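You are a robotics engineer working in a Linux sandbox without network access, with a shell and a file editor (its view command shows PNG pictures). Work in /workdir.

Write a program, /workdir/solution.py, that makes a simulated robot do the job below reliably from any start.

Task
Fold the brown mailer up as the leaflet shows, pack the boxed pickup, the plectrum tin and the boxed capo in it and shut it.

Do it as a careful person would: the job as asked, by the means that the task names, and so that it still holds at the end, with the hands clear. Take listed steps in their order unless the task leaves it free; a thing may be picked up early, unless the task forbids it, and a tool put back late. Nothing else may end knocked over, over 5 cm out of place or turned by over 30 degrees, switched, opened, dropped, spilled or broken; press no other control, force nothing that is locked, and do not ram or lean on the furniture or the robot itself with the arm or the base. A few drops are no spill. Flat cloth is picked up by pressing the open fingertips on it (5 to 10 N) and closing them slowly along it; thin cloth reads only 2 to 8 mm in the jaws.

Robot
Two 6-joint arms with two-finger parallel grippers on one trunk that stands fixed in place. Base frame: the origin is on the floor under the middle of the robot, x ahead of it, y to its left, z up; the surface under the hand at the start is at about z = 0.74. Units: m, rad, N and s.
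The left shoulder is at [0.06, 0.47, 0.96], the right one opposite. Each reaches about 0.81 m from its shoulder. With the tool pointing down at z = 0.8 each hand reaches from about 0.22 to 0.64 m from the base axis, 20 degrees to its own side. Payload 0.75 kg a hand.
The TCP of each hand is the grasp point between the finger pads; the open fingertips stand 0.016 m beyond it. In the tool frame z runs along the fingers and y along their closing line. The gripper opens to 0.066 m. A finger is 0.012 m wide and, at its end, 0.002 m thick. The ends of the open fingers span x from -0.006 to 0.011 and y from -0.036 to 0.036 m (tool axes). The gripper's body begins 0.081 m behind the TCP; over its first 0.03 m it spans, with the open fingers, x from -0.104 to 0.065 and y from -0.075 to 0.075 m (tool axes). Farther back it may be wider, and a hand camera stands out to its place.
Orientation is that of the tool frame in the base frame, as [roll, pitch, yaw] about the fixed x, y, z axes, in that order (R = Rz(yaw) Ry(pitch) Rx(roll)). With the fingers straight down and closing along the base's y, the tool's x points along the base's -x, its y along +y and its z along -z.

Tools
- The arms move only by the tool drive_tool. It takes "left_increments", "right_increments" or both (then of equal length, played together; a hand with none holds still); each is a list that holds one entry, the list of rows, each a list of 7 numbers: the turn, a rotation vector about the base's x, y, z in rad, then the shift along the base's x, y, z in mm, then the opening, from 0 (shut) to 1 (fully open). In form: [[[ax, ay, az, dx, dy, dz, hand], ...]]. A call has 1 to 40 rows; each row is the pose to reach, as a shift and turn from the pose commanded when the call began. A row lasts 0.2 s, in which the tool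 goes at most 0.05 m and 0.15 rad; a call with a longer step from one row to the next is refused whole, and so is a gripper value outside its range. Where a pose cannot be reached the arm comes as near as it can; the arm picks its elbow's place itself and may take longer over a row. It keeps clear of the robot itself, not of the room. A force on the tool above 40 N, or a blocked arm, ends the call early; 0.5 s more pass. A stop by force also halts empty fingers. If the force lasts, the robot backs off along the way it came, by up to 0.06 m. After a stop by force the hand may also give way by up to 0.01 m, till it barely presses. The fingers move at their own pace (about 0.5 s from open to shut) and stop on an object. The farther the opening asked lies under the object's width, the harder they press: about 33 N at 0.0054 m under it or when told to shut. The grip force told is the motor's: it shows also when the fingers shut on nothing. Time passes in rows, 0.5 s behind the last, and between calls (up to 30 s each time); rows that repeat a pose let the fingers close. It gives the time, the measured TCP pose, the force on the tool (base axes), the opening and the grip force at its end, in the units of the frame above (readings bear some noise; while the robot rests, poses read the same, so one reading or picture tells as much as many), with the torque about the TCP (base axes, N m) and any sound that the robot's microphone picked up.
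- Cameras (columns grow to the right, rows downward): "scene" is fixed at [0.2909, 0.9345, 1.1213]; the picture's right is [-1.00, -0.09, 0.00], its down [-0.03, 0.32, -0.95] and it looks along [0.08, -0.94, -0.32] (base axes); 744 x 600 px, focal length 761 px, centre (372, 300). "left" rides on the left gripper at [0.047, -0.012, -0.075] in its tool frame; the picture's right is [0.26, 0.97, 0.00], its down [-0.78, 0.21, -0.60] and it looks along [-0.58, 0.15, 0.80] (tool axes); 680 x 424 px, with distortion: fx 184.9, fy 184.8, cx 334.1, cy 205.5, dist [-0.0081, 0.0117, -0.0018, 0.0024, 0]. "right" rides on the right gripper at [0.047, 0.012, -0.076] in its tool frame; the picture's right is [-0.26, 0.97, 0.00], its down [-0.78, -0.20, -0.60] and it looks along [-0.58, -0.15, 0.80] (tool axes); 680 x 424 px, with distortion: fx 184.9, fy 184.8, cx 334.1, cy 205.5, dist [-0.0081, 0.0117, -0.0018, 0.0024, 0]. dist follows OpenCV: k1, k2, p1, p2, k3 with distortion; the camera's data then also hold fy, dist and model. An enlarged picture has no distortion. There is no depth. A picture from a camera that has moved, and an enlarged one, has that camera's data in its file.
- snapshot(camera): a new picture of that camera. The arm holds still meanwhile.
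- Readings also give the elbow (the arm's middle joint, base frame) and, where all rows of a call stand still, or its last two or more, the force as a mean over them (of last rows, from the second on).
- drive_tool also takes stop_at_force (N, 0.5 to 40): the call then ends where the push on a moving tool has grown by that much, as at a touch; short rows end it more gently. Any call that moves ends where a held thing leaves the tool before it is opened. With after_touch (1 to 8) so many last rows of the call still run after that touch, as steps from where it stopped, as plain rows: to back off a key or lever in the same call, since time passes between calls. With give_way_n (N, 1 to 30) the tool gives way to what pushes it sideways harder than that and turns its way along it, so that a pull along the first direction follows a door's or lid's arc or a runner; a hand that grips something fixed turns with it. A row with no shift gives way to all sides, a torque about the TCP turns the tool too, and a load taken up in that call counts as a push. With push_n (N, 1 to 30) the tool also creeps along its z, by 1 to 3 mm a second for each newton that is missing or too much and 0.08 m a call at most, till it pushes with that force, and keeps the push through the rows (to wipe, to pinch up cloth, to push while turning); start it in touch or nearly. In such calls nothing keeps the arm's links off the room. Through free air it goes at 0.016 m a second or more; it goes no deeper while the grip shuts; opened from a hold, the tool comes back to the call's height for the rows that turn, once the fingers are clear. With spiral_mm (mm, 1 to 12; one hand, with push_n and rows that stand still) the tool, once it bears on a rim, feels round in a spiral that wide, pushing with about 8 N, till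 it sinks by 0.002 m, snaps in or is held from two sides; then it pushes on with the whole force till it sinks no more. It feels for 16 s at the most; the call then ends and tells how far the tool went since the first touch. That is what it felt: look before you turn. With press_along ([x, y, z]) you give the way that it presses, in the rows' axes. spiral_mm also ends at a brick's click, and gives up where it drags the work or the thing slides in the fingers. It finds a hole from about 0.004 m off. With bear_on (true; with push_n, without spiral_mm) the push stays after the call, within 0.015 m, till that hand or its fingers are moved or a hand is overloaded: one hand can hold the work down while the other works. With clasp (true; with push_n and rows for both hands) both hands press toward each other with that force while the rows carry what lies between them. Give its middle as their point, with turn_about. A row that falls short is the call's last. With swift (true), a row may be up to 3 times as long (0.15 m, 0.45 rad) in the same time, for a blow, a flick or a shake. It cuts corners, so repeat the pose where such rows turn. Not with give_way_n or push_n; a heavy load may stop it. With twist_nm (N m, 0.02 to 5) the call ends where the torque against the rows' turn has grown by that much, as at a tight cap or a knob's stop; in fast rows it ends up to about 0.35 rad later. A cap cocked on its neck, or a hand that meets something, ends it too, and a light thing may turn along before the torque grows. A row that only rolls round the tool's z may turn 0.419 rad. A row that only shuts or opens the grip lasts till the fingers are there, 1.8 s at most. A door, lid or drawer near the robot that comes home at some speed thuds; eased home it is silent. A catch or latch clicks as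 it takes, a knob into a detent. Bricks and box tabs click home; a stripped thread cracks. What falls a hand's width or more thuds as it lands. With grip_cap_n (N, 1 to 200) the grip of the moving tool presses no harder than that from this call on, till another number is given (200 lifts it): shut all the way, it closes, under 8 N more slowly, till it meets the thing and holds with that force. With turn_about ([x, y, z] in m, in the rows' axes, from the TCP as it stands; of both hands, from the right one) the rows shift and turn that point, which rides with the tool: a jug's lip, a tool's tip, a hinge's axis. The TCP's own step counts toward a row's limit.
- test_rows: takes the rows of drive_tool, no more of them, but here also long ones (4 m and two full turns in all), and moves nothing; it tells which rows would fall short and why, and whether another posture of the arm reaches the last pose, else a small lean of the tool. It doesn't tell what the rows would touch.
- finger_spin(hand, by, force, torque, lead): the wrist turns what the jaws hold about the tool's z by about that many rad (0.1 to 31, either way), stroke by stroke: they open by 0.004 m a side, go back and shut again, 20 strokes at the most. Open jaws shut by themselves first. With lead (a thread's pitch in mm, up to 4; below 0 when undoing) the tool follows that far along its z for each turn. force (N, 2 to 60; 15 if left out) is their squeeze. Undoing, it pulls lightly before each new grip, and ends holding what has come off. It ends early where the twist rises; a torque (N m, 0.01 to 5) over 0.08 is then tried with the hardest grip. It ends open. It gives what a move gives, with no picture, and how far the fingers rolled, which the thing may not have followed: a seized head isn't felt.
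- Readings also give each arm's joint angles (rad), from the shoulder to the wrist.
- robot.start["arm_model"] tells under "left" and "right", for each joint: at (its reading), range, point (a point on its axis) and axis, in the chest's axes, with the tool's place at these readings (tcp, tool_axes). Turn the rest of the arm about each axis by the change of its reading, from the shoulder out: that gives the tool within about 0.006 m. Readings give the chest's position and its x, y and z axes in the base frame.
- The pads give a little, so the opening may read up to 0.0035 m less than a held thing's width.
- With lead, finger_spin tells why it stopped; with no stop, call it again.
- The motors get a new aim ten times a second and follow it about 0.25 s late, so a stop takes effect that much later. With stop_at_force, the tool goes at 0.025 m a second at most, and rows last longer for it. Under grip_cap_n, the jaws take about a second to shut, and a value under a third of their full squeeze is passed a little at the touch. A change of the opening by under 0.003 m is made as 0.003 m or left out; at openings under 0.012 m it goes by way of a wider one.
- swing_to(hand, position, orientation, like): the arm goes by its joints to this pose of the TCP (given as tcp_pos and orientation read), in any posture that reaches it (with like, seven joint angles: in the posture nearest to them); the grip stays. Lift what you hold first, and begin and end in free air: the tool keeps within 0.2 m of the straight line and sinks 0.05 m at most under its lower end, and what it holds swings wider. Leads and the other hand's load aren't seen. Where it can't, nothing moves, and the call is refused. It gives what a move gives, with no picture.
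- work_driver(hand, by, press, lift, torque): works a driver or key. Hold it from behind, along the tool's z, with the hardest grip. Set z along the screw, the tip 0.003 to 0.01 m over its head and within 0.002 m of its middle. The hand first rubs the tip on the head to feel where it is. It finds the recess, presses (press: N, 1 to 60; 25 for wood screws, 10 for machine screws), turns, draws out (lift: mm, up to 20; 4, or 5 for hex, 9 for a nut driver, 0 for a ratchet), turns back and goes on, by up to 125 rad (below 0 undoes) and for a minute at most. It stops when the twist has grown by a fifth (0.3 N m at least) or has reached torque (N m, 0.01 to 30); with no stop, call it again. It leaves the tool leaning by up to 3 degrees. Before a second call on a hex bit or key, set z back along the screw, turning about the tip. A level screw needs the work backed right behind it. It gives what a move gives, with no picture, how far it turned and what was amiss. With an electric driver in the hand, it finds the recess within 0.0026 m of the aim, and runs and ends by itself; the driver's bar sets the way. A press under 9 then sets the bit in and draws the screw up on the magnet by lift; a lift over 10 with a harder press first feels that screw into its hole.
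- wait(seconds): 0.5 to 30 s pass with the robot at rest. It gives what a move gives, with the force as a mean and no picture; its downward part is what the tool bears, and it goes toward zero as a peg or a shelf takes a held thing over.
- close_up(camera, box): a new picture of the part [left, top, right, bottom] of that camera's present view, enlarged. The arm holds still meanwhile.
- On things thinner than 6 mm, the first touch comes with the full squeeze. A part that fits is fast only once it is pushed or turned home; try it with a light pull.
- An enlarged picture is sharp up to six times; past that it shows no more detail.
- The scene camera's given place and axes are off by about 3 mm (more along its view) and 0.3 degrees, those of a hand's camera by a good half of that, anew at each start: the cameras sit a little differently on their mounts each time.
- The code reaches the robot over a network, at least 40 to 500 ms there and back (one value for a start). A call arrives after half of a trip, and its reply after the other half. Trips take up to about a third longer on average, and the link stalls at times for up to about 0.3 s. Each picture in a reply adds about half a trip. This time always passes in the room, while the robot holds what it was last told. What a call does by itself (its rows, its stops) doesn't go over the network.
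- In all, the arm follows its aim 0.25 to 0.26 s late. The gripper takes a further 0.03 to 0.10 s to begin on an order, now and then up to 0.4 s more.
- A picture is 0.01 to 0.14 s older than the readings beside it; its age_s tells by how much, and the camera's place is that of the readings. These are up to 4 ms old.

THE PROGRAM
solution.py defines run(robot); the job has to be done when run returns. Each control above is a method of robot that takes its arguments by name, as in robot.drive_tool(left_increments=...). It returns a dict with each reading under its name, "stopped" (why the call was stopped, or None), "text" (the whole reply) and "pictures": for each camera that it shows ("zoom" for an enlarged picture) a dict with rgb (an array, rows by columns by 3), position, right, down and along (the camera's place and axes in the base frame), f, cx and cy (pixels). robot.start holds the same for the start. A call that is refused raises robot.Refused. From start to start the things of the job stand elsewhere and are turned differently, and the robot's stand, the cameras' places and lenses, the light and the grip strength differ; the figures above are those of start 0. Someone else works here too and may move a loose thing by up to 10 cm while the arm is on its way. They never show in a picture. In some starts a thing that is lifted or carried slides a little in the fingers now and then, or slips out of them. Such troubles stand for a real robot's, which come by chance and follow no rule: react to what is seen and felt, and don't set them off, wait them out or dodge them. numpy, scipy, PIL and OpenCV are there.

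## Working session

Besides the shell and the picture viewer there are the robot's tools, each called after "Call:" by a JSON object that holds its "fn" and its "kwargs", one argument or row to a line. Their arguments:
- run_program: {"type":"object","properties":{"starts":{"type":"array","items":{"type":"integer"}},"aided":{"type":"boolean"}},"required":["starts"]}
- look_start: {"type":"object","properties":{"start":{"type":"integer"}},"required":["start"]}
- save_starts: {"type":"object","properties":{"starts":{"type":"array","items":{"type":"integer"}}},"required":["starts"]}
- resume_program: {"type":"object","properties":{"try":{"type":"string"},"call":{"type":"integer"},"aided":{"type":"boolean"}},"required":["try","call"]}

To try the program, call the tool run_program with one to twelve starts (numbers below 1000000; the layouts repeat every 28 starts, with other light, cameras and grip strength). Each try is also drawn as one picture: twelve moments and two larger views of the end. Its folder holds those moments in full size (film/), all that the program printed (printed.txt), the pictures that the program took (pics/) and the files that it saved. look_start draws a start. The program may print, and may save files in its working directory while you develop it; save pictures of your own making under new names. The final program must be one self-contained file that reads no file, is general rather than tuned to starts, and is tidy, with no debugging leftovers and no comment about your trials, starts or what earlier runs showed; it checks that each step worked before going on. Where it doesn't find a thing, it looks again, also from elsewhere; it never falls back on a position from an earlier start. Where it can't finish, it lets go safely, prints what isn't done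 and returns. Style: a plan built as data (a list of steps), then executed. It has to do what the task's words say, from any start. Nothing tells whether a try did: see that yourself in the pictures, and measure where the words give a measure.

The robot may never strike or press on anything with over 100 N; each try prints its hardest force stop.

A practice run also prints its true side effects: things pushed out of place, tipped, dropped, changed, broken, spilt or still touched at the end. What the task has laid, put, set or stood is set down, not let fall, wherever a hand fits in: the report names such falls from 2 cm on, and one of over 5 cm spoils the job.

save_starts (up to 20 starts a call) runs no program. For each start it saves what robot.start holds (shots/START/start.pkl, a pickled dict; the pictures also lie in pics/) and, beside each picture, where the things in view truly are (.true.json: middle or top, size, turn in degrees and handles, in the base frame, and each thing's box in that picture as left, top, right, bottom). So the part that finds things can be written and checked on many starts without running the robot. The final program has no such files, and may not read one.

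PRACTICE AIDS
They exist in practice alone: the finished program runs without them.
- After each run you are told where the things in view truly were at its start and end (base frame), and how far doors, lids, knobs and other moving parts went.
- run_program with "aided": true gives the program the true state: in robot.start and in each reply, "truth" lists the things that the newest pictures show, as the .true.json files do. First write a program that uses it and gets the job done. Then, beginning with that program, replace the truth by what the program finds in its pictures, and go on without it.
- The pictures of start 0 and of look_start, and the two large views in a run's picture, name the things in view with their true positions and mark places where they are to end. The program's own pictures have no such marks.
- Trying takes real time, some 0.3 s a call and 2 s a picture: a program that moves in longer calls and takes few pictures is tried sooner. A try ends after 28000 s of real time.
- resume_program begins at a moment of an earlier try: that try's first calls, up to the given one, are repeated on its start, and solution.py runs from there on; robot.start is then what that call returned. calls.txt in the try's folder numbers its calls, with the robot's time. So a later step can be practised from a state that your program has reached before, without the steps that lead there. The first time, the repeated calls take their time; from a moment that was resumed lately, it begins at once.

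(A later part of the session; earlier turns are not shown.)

```bash
cd /workdir; ls -la . src dev; wc -l src/* dev/*.py
```

```text
.:
total 136
drwxr-xr-x  8 agent agent  4096 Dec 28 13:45 .
drwxr-xr-x 22 root  root   4096 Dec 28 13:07 ..
drwxr-xr-x  3 agent agent  4096 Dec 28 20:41 dev
drwxr-xr-x  2 agent agent  4096 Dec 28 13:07 pics
drwxr-xr-x 80 agent agent  4096 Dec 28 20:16 runs
drwxr-xr-x 30 agent agent  4096 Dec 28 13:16 shots
-rw-r--r--  1 agent agent 92892 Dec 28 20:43 solution.py
drwxr-xr-x  2 agent agent  4096 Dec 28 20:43 src
drwxr-xr-x  3 agent agent  4096 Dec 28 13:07 start0

dev:
total 16544
drwxr-xr-x 3 agent agent    4096 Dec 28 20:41 .
drwxr-xr-x 8 agent agent    4096 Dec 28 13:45 ..
-rwxr-xr-x 1 agent agent     376 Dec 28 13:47 build.sh
-rw-r--r-- 1 agent agent    3184 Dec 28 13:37 cal.py
-rw-r--r-- 1 agent agent    1622 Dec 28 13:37 cal2.py
-rw-r--r-- 1 agent agent     203 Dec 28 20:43 dry.sh
-rw-r--r-- 1 agent agent    1031 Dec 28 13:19 e1.py
-rw-r--r-- 1 agent agent     786 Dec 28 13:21 e2.py
-rw-r--r-- 1 agent agent    2033 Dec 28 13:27 e3.py
-rw-r--r-- 1 agent agent    1133 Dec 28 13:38 e4.py
-rw-r--r-- 1 agent agent    1029 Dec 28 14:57 fing.py
-rw-r--r-- 1 agent agent    1362 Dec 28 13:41 fr.py
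-rw-r--r-- 1 agent agent     672 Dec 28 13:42 fr2.py
-rw-r--r-- 1 agent agent    1089 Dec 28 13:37 ft.py
-rw-r--r-- 1 agent agent   11040 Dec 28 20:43 hook.py
-rw-r--r-- 1 agent agent   10291 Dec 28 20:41 hook_old9.py
-rw-r--r-- 1 agent agent    1736 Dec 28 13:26 kin.py
-rw-r--r-- 1 agent agent    1629 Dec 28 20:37 lay.py
-rw-r--r-- 1 agent agent   29647 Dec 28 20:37 layouts.pkl
-rw-r--r-- 1 agent agent 3319894 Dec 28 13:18 leaf.png
-rw-r--r-- 1 agent agent    4059 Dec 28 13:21 lib0.py
-rw-r--r-- 1 agent agent 1395729 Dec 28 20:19 m.png
-rw-r--r-- 1 agent agent    1432 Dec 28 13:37 model.py
-rw-r--r-- 1 agent agent     642 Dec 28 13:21 mont.py
-rw-r--r-- 1 agent agent     686 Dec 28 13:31 mos.py
-rw-r--r-- 1 agent agent 2111016 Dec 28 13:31 mosaic.png
-rwxr-xr-x 1 agent agent     231 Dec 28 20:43 p.sh
-rw-r--r-- 1 agent agent 2196034 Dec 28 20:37 r.png
-rw-r--r-- 1 agent agent    2478 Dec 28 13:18 rect.py
-rw-r--r-- 1 agent agent     947 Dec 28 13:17 sheet.py
-rw-r--r-- 1 agent agent 3144234 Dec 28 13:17 sheet0.png
-rw-r--r-- 1 agent agent 3321615 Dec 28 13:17 sheet12.png
-rw-r--r-- 1 agent agent 1128706 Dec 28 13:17 sheet24.png
-rw-r--r-- 1 agent agent   92892 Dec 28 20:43 sol.py
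drwxr-xr-x 2 agent agent    4096 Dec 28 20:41 src_old9
-rw-r--r-- 1 agent agent    1399 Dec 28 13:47 t1.py
-rw-r--r-- 1 agent agent    2323 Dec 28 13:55 t2.py
-rw-r--r-- 1 agent agent    1030 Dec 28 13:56 t3.py
-rw-r--r-- 1 agent agent     650 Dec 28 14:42 t4.py
-rw-r--r-- 1 agent agent     360 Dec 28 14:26 t5.py
-rw-r--r-- 1 agent agent     600 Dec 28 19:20 t6.py
-rw-r--r-- 1 agent agent     202 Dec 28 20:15 t7.py
-rw-r--r-- 1 agent agent     873 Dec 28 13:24 top.py
-rw-r--r-- 1 agent agent      62 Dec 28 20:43 x.py
-rw-r--r-- 1 agent agent    2916 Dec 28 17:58 x_box.py
-rw-r--r-- 1 agent agent    2955 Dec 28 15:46 x_ear.py
-rw-r--r-- 1 agent agent    3526 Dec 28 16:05 x_ear2.py
-rw-r--r-- 1 agent agent    3829 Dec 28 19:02 x_full.py
-rw-r--r-- 1 agent agent    3181 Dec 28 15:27 x_law.py
-rw-r--r-- 1 agent agent    2367 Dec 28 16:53 x_walls.py

src:
total 104
drwxr-xr-x 2 agent agent  4096 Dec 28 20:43 .
drwxr-xr-x 8 agent agent  4096 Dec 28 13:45 ..
-rw-r--r-- 1 agent agent 12995 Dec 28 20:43 a_core.py
-rw-r--r-- 1 agent agent  3903 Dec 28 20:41 b_model.py
-rw-r--r-- 1 agent agent 14060 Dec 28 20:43 c_vision.py
-rw-r--r-- 1 agent agent  6120 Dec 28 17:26 d_room.py
-rw-r--r-- 1 agent agent  6456 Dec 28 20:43 f_job.py
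-rw-r--r-- 1 agent agent  8108 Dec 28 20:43 g_stroke.py
-rw-r--r-- 1 agent agent 10594 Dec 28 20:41 h_fold.py
-rw-r--r-- 1 agent agent  5472 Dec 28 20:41 i_pack.py
-rw-r--r-- 1 agent agent 14064 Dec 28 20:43 k_plan.py
   310 src/a_core.py
    96 src/b_model.py
   271 src/c_vision.py
   120 src/d_room.py
   143 src/f_job.py
   178 src/g_stroke.py
   191 src/h_fold.py
    99 src/i_pack.py
   356 src/k_plan.py
    48 dev/cal.py
    24 dev/cal2.py
    20 dev/e1.py
    16 dev/e2.py
    29 dev/e3.py
    24 dev/e4.py
    14 dev/fing.py
    21 dev/fr.py
    10 dev/fr2.py
    20 dev/ft.py
   162 dev/hook.py
   155 dev/hook_old9.py
    29 dev/kin.py
    25 dev/lay.py
    71 dev/lib0.py
    21 dev/model.py
    11 dev/mont.py
    10 dev/mos.py
    44 dev/rect.py
    18 dev/sheet.py
  1947 dev/sol.py
    21 dev/t1.py
    32 dev/t2.py
    15 dev/t3.py
    11 dev/t4.py
     7 dev/t5.py
    12 dev/t6.py
     4 dev/t7.py
    18 dev/top.py
     3 dev/x.py
    41 dev/x_box.py
    40 dev/x_ear.py
    50 dev/x_ear2.py
    50 dev/x_full.py
    45 dev/x_law.py
    29 dev/x_walls.py
  4861 total
```

```bash
cd /workdir; cat src/a_core.py src/b_model.py src/d_room.py
```

```text
"""Fold the brown mailer, pack the pickup, the tin and the capo, and shut it.

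Lengths are in millimetres, forces in newtons, and angles in degrees except those of joints.
The mailer's own axes are u (towards the lid), v (to the left) and w (up from the table).
"""
import copy
import itertools
from collections import namedtuple

import cv2
import numpy as np
from scipy.spatial.distance import cdist
from scipy.spatial.transform import Rotation

TABLE = 740.0
SIDES = {"left": 1, "right": -1}
OTHER = {"left": "right", "right": "left"}
UP = np.array([0.0, 0.0, 1.0])


class Failed(Exception):
    """A step could not be carried out."""


# ------------------------------------------------------------------ geometry

def vec(*numbers):
    return np.array(numbers, float)


def unit(v):
    return np.asarray(v, float) / np.linalg.norm(v)


def sind(a):
    return np.sin(np.radians(a))


def cosd(a):
    return np.cos(np.radians(a))


def rot_x(a):
    c, s = np.cos(a), np.sin(a)
    return np.array([[1, 0, 0], [0, c, -s], [0, s, c]])


def rot_y(a):
    c, s = np.cos(a), np.sin(a)
    return np.array([[c, 0, s], [0, 1, 0], [-s, 0, c]])


def rot_z(a):
    c, s = np.cos(a), np.sin(a)
    return np.array([[c, -s, 0], [s, c, 0], [0, 0, 1]])


def about_u(degrees):
    return rot_x(np.radians(degrees))


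def about_v(degrees):
    return rot_y(np.radians(degrees))


def about_w(degrees):
    return rot_z(np.radians(degrees))


def bearing(v):
    return np.degrees(np.arctan2(v[1], v[0]))


def rot_exp(v):
    return cv2.Rodrigues(np.asarray(v, float))[0]


def rot_log(matrix):
    return Rotation.from_matrix(matrix).as_rotvec()


def attitude(azimuth, lean, closing):
    """Tool axes of a hand that leans towards an azimuth, its jaws closing along another one."""
    z = -vec(cosd(azimuth) * sind(lean), sind(azimuth) * sind(lean), cosd(lean))
    x = unit(np.cross(vec(cosd(closing), sind(closing), 0), z))
    return np.stack([x, np.cross(z, x), z], axis=1)


# ------------------------------------------------------------------ the arms

JAWS = 66.0
FULL_GRIP = 200
TIP = vec(3.5, 0, 16)
STIFFNESS = vec(50, 265, 227, 78, 37, 10.4) * 1e3
SAG = vec(0, 3.0, 1.6, 14, 8, 0) * 1e-6
FRICTION = vec(2.2, 4.0, 4.5, 2.0, 2.5, 2.0) * 1e-3
FRICTION_PER_LOAD = vec(0, 1.2, 0.4, 0, 0, 0) * 1e-6
HAND_IN_LINK = np.array([[0, 0, 1.0], [0, 1, 0], [-1, 0, 0]])
REAL_JOINTS = [0, 1, 3, 4, 5, 6]

# A place for the point between the fingertips, with the opening, the force to press with,
# the speed (mm/s) on the way there and the seconds to stay.
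Way = namedtuple("Way", "pos rot gap force speed stay", defaults=(0.0, np.zeros(3), 45.0, 0.0))


def shoulder_of(name):
    return vec(60, 470 * SIDES[name], 0)


class Arm:
    """Kinematics of one arm, its calibration, and what it has last been told."""

    def __init__(self, name, start):
        model = start["arm_model"][name]
        points = np.array(model["point"]) * 1000
        self.name = name
        self.sign = vec(-1, 1, 1, -1, 1, -1) if name == "left" else np.ones(6)
        self.shoulder = np.array(start["chest position"]) * 1000 + points[1]
        upper = points[3] - points[1]
        self.upper = np.linalg.norm(upper)
        self.fore = np.linalg.norm(points[5] - points[3])
        self.hand = np.linalg.norm(np.array(model["tcp"]) * 1000 - points[5])
        outward = np.cross(model["axis"][1], UP)
        self.crook = np.arctan2(upper @ outward, upper[2]) - model["at"][1]
        self.limits = np.array(model["range"])[REAL_JOINTS].T + [[0.06], [-0.06]]
        self.offset = np.zeros(6)
        self.camera_shift = np.zeros(3)
        self.bias = np.zeros(6)
        self.sliding = np.zeros(6)
        self.read(start)
        self.way = Way(*self.tip(), JAWS)
        self.halt()

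    def halt(self):
        """Take the place where the arm stands as the one that it is aiming at."""
        self.goal, self.sent = self.joints, self.chain(self.joints)[:2]
        self.way = Way(*self.tip(), self.way.gap)

    def read(self, reply):
        self.joints = np.array(reply[self.name + "_joint angles"])[REAL_JOINTS] * self.sign
        self.gap = reply[self.name + "_finger_gap"] * 1000

    def chain(self, q):
        """TCP, tool axes, joint axes and joint points at the joint angles q."""
        waist = rot_z(q[0])
        elbow = self.shoulder + waist @ rot_y(q[1] + self.crook)[:, 2] * self.upper
        fore = waist @ rot_y(q[1] + q[2] - np.pi / 2)
        wrist = elbow + fore[:, 0] * self.fore
        rolled = fore @ rot_x(q[3])
        bent = rolled @ rot_y(q[4])
        rot = bent @ rot_x(q[5]) @ HAND_IN_LINK
        axes = np.array([UP, waist[:, 1], waist[:, 1], fore[:, 0], rolled[:, 1], bent[:, 0]])
        points = np.array([self.shoulder, self.shoulder, elbow, wrist, wrist, wrist])
        return wrist + rot[:, 2] * self.hand, rot, axes, points

    def tip(self, q=None):
        """True pose of the point between the fingertips at motor angles q (the present ones)."""
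        pos, rot = self.chain((self.joints if q is None else q) + self.offset)[:2]
        return pos + rot @ TIP, rot

    def radius(self, pos):
        return np.linalg.norm((pos - self.shoulder)[:2])

    def solve(self, way, bent=1):
        """Motor angles for a way point with the wrist bent one way or the other, or None."""
        reach = way.pos - way.rot @ (TIP + UP * self.hand) - self.shoulder
        radius = np.hypot(reach[0], reach[1])
        cosine = (reach @ reach - self.upper ** 2 - self.fore ** 2) / (2 * self.upper * self.fore)
        if abs(cosine) > 0.992:
            return None
        bend = np.arccos(cosine)
        waist = np.arctan2(reach[1], reach[0])
        lift = (np.arctan2(radius, reach[2]) - self.crook
                - np.arctan2(self.fore * np.sin(bend), self.upper + self.fore * cosine))
        elbow = bend + self.crook
        m = (rot_z(waist) @ rot_y(lift + elbow - np.pi / 2)).T @ way.rot @ HAND_IN_LINK.T
        roll, spin = np.arctan2(bent * vec(m[1, 0], m[0, 1]), bent * vec(-m[2, 0], m[0, 2]))
        pitch = bent * np.arccos(np.clip(m[0, 0], -1, 1))
        q = vec(waist, lift, elbow, roll, pitch, spin) - self.offset
        within = np.all(q > self.limits[0]) and np.all(q < self.limits[1])
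        return q if within and abs(pitch) > 0.15 else None

    def aim(self, q, force):
        """Angles to command so that the soft joints come to rest at q, pressing with force."""
        pos, rot, axes, points = self.chain(q)
        masses = ((7.85, (points[1] + points[2]) / 2, 2), (7.35, (points[2] + points[3]) / 2, 3),
                  (8.8, points[3] + rot @ vec(-8, 0, 85), 6))
        weight = np.zeros(6)
        for newtons, centre, carriers in masses:
            weight[:carriers] -= (newtons * np.cross(axes, centre - points)[:, 2])[:carriers]
        pressing = np.cross(axes, pos + rot @ TIP - points) @ force
        friction = FRICTION + FRICTION_PER_LOAD * np.abs(weight)
        return q + self.bias - SAG * weight + friction * self.sliding + pressing / STIFFNESS

    def cartesian(self, ways, start=None, least=1):
        """Stations (angles, way) a fifth of a second apart on straight lines through ways."""
        stations, (q, last) = [], start or (self.goal, self.way)
        for way in ways:
            spin = rot_log(way.rot @ last.rot.T)
            count = int(np.ceil(max(np.linalg.norm(way.pos - last.pos) / (way.speed / 5),
                                    np.linalg.norm(spin) / 0.125,
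                                    np.linalg.norm(way.force - last.force) / 2.5,
                                    abs(way.gap - last.gap) / (way.speed / 3), least)))
            for t in np.arange(1, count + 1) / count:
                between = Way(last.pos + t * (way.pos - last.pos), rot_exp(t * spin) @ last.rot,
                              last.gap + t * (way.gap - last.gap),
                              last.force + t * (way.force - last.force))
                before, q = q, self.solve(between, np.sign(q[4]))
                if q is None or np.abs(q - before).max() > 1.5:
                    raise Failed(f"the {self.name} hand cannot reach {between.pos.round()}")
                stations.append((q, between))
            stay = max(way.stay, 0.6 * ((way.gap > 0) != (last.gap > 0)))
            stations += stations[-1:] * round(stay * 5)
            last = way
        return stations

    def jointwise(self, postures, gap):
        """Stations on straight lines in joint space through postures."""
        stations, last = [], self.goal
        for q in postures:
            poses = [self.tip(last + t * (q - last)) for t in np.linspace(0, 1, 7)]
            count = int(np.ceil(max(max(np.linalg.norm(b[0] - a[0]) / 38,
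                                        np.linalg.norm(rot_log(b[1] @ a[1].T)) / 0.13)
                                    for a, b in zip(poses, poses[1:])) * 6 + 1e-6))
            count = max(count, int(np.abs(q - last).max() / 0.2) + 1)
            for t in np.arange(1, count + 1) / count:
                between = last + t * (q - last)
                stations.append((between, Way(*self.tip(between), gap)))
            last = q
        return stations

    def commands(self, stations):
        """TCP poses and openings to send for stations, each within a row's reach of the last."""
        poses, (pos, rot) = [], self.sent
        for q, way in stations:
            self.sliding = np.clip(self.sliding + (q - self.goal) / 0.003, -1, 1)
            self.goal, self.way = q, way
            new_pos, new_rot = self.chain(self.aim(q, way.force))[:2]
            spin = rot_log(new_rot @ rot.T)
            count = int(max(np.linalg.norm(new_pos - pos) / 49, np.linalg.norm(spin) / 0.147)) + 1
            poses += [(pos + t * (new_pos - pos), rot_exp(t * spin) @ rot, way.gap)
                      for t in np.arange(1, count + 1) / count]
            pos, rot = new_pos, new_rot
        return poses


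class Rig:
    """Both arms behind the robot's controls."""

    def __init__(self, robot):
        self.robot = robot
        self.arms = {name: Arm(name, robot.start) for name in SIDES}
        self.reply, self.clicks = robot.start, 0
        self.cap, self.caps = FULL_GRIP, dict.fromkeys(SIDES, FULL_GRIP)

    def take(self, reply):
        self.reply = reply
        self.clicks += (reply.get("heard") or "").count("click")
        for arm in self.arms.values():
            arm.read(reply)

    def swing(self, name, q):
        """Go to a posture by an absolute command, which tells what the arm is aiming at."""
        arm = self.arms[name]
        arm.sliding, arm.bias = np.sign(q - arm.joints), np.zeros(6)
        arm.sent = arm.chain(arm.aim(q, np.zeros(3)))[:2]
        self.take(self.robot.swing_to(
            hand=name, position=(arm.sent[0] / 1000).tolist(),
            orientation=Rotation.from_matrix(arm.sent[1]).as_euler("xyz").tolist(),
            like=np.insert(q * arm.sign, 2, 0).tolist()))
        arm.goal, arm.way = q, Way(*arm.tip(q), arm.way.gap)

    def play(self, stations, rest=1):
        """Send the stations of one or both arms, then stand still for some rows."""
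        poses = {name: self.arms[name].commands(part) for name, part in stations.items()}
        total = max(map(len, poses.values())) + rest
        for first in range(0, total, 40):
            rows = {}
            for name, part in poses.items():
                arm = self.arms[name]
                if self.caps[name] != self.cap:
                    rows["grip_cap_n"] = self.caps[name] = self.cap
                chunk = [part[min(i, len(part) - 1)] for i in range(first, min(first + 40, total))]
                rows[name + "_increments"] = [[
                    [*rot_log(rot @ arm.sent[1].T).tolist(), *(pos - arm.sent[0]).tolist(),
                     float(np.clip(gap / JAWS, 0, 1))] for pos, rot, gap in chunk]]
                arm.sent = chunk[-1][:2]
            self.take(self.robot.drive_tool(**rows))
            if self.reply["stopped"]:
                for name in poses:
                    self.arms[name].halt()
                raise Failed(self.reply["stopped"])
        for name in poses:
            if np.abs(self.arms[name].goal - self.arms[name].joints).max() > 0.35:
                self.swing(name, self.arms[name].joints)
                raise Failed(f"the {name} arm did not get where it was sent")

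    def follow(self, name, *ways, rest=1):
        self.play({name: self.arms[name].cartesian(ways)}, rest)

    def trim(self, name):
        """With the hand in free air: take out what is left of the joints' tracking error."""
        arm = self.arms[name]
        if np.abs(arm.goal - arm.joints).max() > 0.1:
            raise Failed(f"something is in the way of the {name} arm")
        if np.linalg.norm(arm.tip()[0] - arm.way.pos) > 1.2:
            goal, way = arm.goal, arm.way
            arm.bias = arm.bias + goal - arm.joints
            arm.goal = arm.joints
            self.play({name: [(goal, way)]})


# ------------------------------------------------------------------ the mailer

CARD = 2.6
Panel = namedtuple("Panel", "parent pivot axis outline")


def make_panels():
    """The die-cut blank: each panel's outline and crease, as it lies flat."""
    def mirrored(points):
        return [(u, -v) for u, v in reversed(points)]

    def whole(half):
        return half + mirrored(half)

    panels = {
        "base": (None, (0, 0), (0, 0), whole([(61.5, 98.2), (-61.5, 98.2)])),
        "front": ("base", (-61.5, 0), (0, 1),
                  whole([(-61.5, 94.8), (-132.2, 94.8), (-132.2, 10.5), (-123, 5)])),
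        "back": ("base", (61.5, 0), (0, -1), whole([(132.4, 94.8), (61.5, 94.8)])),
        "lid": ("back", (132.4, 0), (0, -1), whole([(252, 86.8), (132.4, 86.8)])),
        "tuck": ("lid", (252, 0), (0, -1),
                 whole([(315.9, 60), (313, 71), (305, 79), (294, 81.8), (252, 81.8)])),
    }
    ear = [(65, 94.8), (130, 94.8), (128.2, 126), (114.9, 151.2), (67, 151.2), (65, 147)]
    wing = [(135, 86.8), (245, 86.8), (223.2, 147.7), (185.4, 147.7), (170, 138.5), (157, 127.5),
            (143, 111), (137, 98)]
    for side, s in SIDES.items():
        for name, parent, crease, outline in (
                ("front ear", "front", 94.8, [(-u, v) for u, v in reversed(ear)]),
                ("back ear", "back", 94.8, ear),
                ("wing", "lid", 86.8, wing),
                ("outer", "base", 98.2, [(-63, 98.2), (63, 98.2), (63, 169.4), (-63, 169.4)]),
                ("top", side + " outer", 169.4,
                 [(-59, 169.4), (59, 169.4), (59, 176.3), (-59, 176.3)]),
                ("inner", side + " top", 176.3,
                 [(-59, 176.3), (59, 176.3), (55.7, 243.3), (-55.7, 243.3)])):
            panels[f"{side} {name}"] = (parent, (0, s * crease), (s, 0),
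                                        outline if s > 0 else mirrored(outline))
    return {name: Panel(parent, vec(*pivot, 0), vec(*axis, 0), np.array(outline, float))
            for name, (parent, pivot, axis, outline) in panels.items()}


PANELS = make_panels()
NAMES = list(PANELS)
CREASES = NAMES[1:]


class Mailer(dict):
    """The mailer's place on the table (x, y, yaw) and the angle of each crease."""

    def but(self, changes):
        return Mailer({**self, **changes})

    def moved(self, place, share=1.0):
        """The mailer when it has gone a share of the way to another place."""
        return self.but({key: self[key] + share * (goal - self[key])
                         for key, goal in zip(("x", "y", "yaw"), place)})

    @property
    def place(self):
        return self["x"], self["y"], self["yaw"]

    @property
    def rot(self):
        return rot_z(np.radians(self["yaw"]))

    def point(self, *uvw):
        return vec(self["x"], self["y"], TABLE) + self.rot @ vec(*uvw)

    def local(self, pos):
        return (pos - self.point(0, 0, 0)) @ self.rot

    def frames(self):
        """For each panel, the rotation and shift that carry its flat outline to where it is."""
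        frames = {"base": (self.rot, self.point(0, 0, CARD / 2))}
        for name in CREASES:
            panel = PANELS[name]
            rot, pos = frames[panel.parent]
            turned = rot @ rot_exp(panel.axis * np.radians(self[name]))
            frames[name] = (turned, pos + (rot - turned) @ panel.pivot)
        return (np.array([frames[name][0] for name in NAMES]),
                np.array([frames[name][1] for name in NAMES]))

    def axes(self, name):
        return self.frames()[0][NAMES.index(name)]

    def on(self, name, u, v, height=0.0):
        """Where the point (u, v) of the flat blank is now, taken as part of a panel."""
        rots, shifts = self.frames()
        return rots[NAMES.index(name)] @ vec(u, v, height) + shifts[NAMES.index(name)]


def flat_mailer(x, y, yaw):
    return Mailer(dict.fromkeys(CREASES, 0.0), x=x, y=y, yaw=yaw)
# ------------------------------------------------------------------ keeping clear

PARKED = vec(0, -0.3, 1.3, 0, 1.9, 0)
REARED = {1: vec(0, -0.1, 1.9, 0, 0.8, 0), -1: vec(0, 0.1, 1.7, 0, -0.7, 0)}
Block = namedtuple("Block", "rot centre half")
FURNITURE = [Block(np.eye(3), vec(400, 0, TABLE - 100), vec(900, 1200, 100)),
             Block(np.eye(3), vec(-20, 0, 633), vec(200, 1200, 200)),
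             Block(rot_y(0.35), vec(780, 120, 830), vec(90, 420, 190))]

# Balls (x, y, z, radius; tool axes) that enclose the gripper's body and one finger when shut.
BODY_BALLS = np.array([(0, y, -90, 25) for y in (-60, -20, 20, 60)]
                      + [(48, 0, -84, 24), (-45, 0, -110, 24), (-89, 0, -117, 36),
                         (-8, 0, -130, 36), (-4, 0, -185, 42)], float)
FINGER_BALLS = np.array([(3, 1, 11, 5), (2, 4, 0, 8), (-4, 8, -14, 9), (7, 8, -14, 8),
                         (-10, 12, -32, 11), (8, 12, -32, 11), (-14, 16, -52, 14),
                         (13, 16, -52, 14), (-1, 16, -70, 17)], float)
PANEL_LOW = np.array([(*panel.outline.min(axis=0), -CARD / 2) for panel in PANELS.values()])
PANEL_HIGH = np.array([(*panel.outline.max(axis=0), CARD / 2) for panel in PANELS.values()])


def balls(arm, q, gap):
    """Rows (x, y, z, radius) of balls around the fingers (first), the hand and the arm."""
    pos, rot, _, points = arm.chain(q + arm.offset)
    finger = FINGER_BALLS + vec(0, gap / 2, 0, 0)
    hand = np.concatenate([finger, finger * vec(1, -1, 1, 1), BODY_BALLS])
    t = np.linspace(0, 1, 6)[:, None]
    links = [points[3] + t * (points[2] - points[3]), points[2] + t * (points[1] - points[2])]
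    return np.column_stack([np.concatenate([pos + hand[:, :3] @ rot.T] + links),
                            np.concatenate([hand[:, 3], np.full(12, 42.0)])])


def stack(blocks):
    return Block(*map(np.array, zip(*blocks)))


def from_blocks(spheres, blocks):
    """For each ball, its distance from the nearest of some stacked blocks."""
    local = np.abs((spheres[None, :, :3] - blocks.centre[:, None]) @ blocks.rot)
    return (np.linalg.norm(np.maximum(local - blocks.half[:, None], 0), axis=2).min(axis=0)
            - spheres[:, 3])


def from_balls(spheres, others):
    return (cdist(spheres[:, :3], others[:, :3]) - others[:, 3]).min(axis=1) - spheres[:, 3] - 10


def panel_blocks(mailer):
    rots, shifts = mailer.frames()
    centres = carry((rots, shifts), np.arange(len(NAMES)), (PANEL_LOW + PANEL_HIGH) / 2)
    return list(map(Block, rots, centres, (PANEL_HIGH - PANEL_LOW) / 2))


class Room:
    """What one arm has to keep clear of: blocks, and the other arm where it stands."""

    def __init__(self, arm, other, blocks):
        self.arm, self.blocks = arm, stack(blocks)
        self.other = balls(other, other.goal, other.way.gap)

    def clearance(self, q, gap):
        spheres = balls(self.arm, q, gap)
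        return min(from_blocks(spheres, self.blocks).min(), from_balls(spheres, self.other).min())

    def passable(self, a, b, gap, margin):
        """Whether the straight way from one posture to another keeps a margin all along."""
        length, t = np.abs(b - a) @ vec(650, 650, 520, 240, 240, 110) + 1, 0.0
        ends = [min(self.clearance(q, gap) - 2, margin) for q in (a, b)]
        while t < 1:
            needed = min(margin, ends[0] + t * length / 8, ends[1] + (1 - t) * length / 8)
            spare = self.clearance(a + t * (b - a), gap) - needed
            if spare < 0:
                return False
            t += max(spare, 12) / length
        return True

    def nearby(self, q, target, random):
        """A posture at random near another: with the hand drawn up and in, or towards a target."""
        if random.random() < 0.5:
            pos, rot = self.arm.tip(q)
            away = unit(self.arm.shoulder - pos) + UP * 0.7 - rot[:, 2] * 0.5
            step = random.normal(away, 0.7) * random.uniform(15, 90)
            return self.arm.solve(Way(pos + step, rot), np.sign(q[4]))
        step = random.normal(vec(0, -0.5, 0, 0, 0, 0), 1) * random.uniform(0.05, 0.35)
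        return np.clip(q + (target - q) * random.random() * 0.7 + step, *self.arm.limits)

    def route(self, start, goal, gap, margin=22):
        """Postures that lead from one posture to another."""
        if self.passable(start, goal, gap, margin):
            return [goal]
        random, trees = np.random.default_rng(0), ([[start]], [[goal]])
        for attempt in range(1500):
            grown, facing = trees[attempt % 2], trees[1 - attempt % 2]
            branch = grown[random.integers(len(grown)) if random.random() < 0.5 else 0]
            q = self.nearby(branch[-1], facing[0][0], random)
            if (q is None or q[4] * np.sign(goal[4]) < 0.25 or abs(q[0]) > 1.45
                    or self.clearance(q, gap) < min(margin, self.clearance(branch[-1], gap)) + 5
                    or not self.passable(branch[-1], q, gap, margin)):
                continue
            grown.append(branch + [q])
            for other in sorted(facing, key=lambda path: np.abs(path[-1] - q).sum())[:2]:
                if self.passable(q, other[-1], gap, margin):
                    path = grown[-1] + other[::-1]
                    return self.tightened(path[::-1] if attempt % 2 else path, gap, margin)[1:]
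        raise Failed(f"no free way for the {self.arm.name} arm")

    def tightened(self, path, gap, margin):
        """A path with its needless corners left out and the others drawn in."""
        for _ in range(3):
            for i in range(len(path) - 2, 0, -1):
                before, corner, after = path[i - 1:i + 2]
                if self.passable(before, after, gap, margin):
                    del path[i]
                    continue
                for share in (0.6, 0.3):
                    q = corner + share * ((before + after) / 2 - corner)
                    if (self.clearance(q, gap) > margin + 5 and self.passable(before, q, gap, margin)
                            and self.passable(q, after, gap, margin)):
                        path[i] = q
                        break
        return path
```

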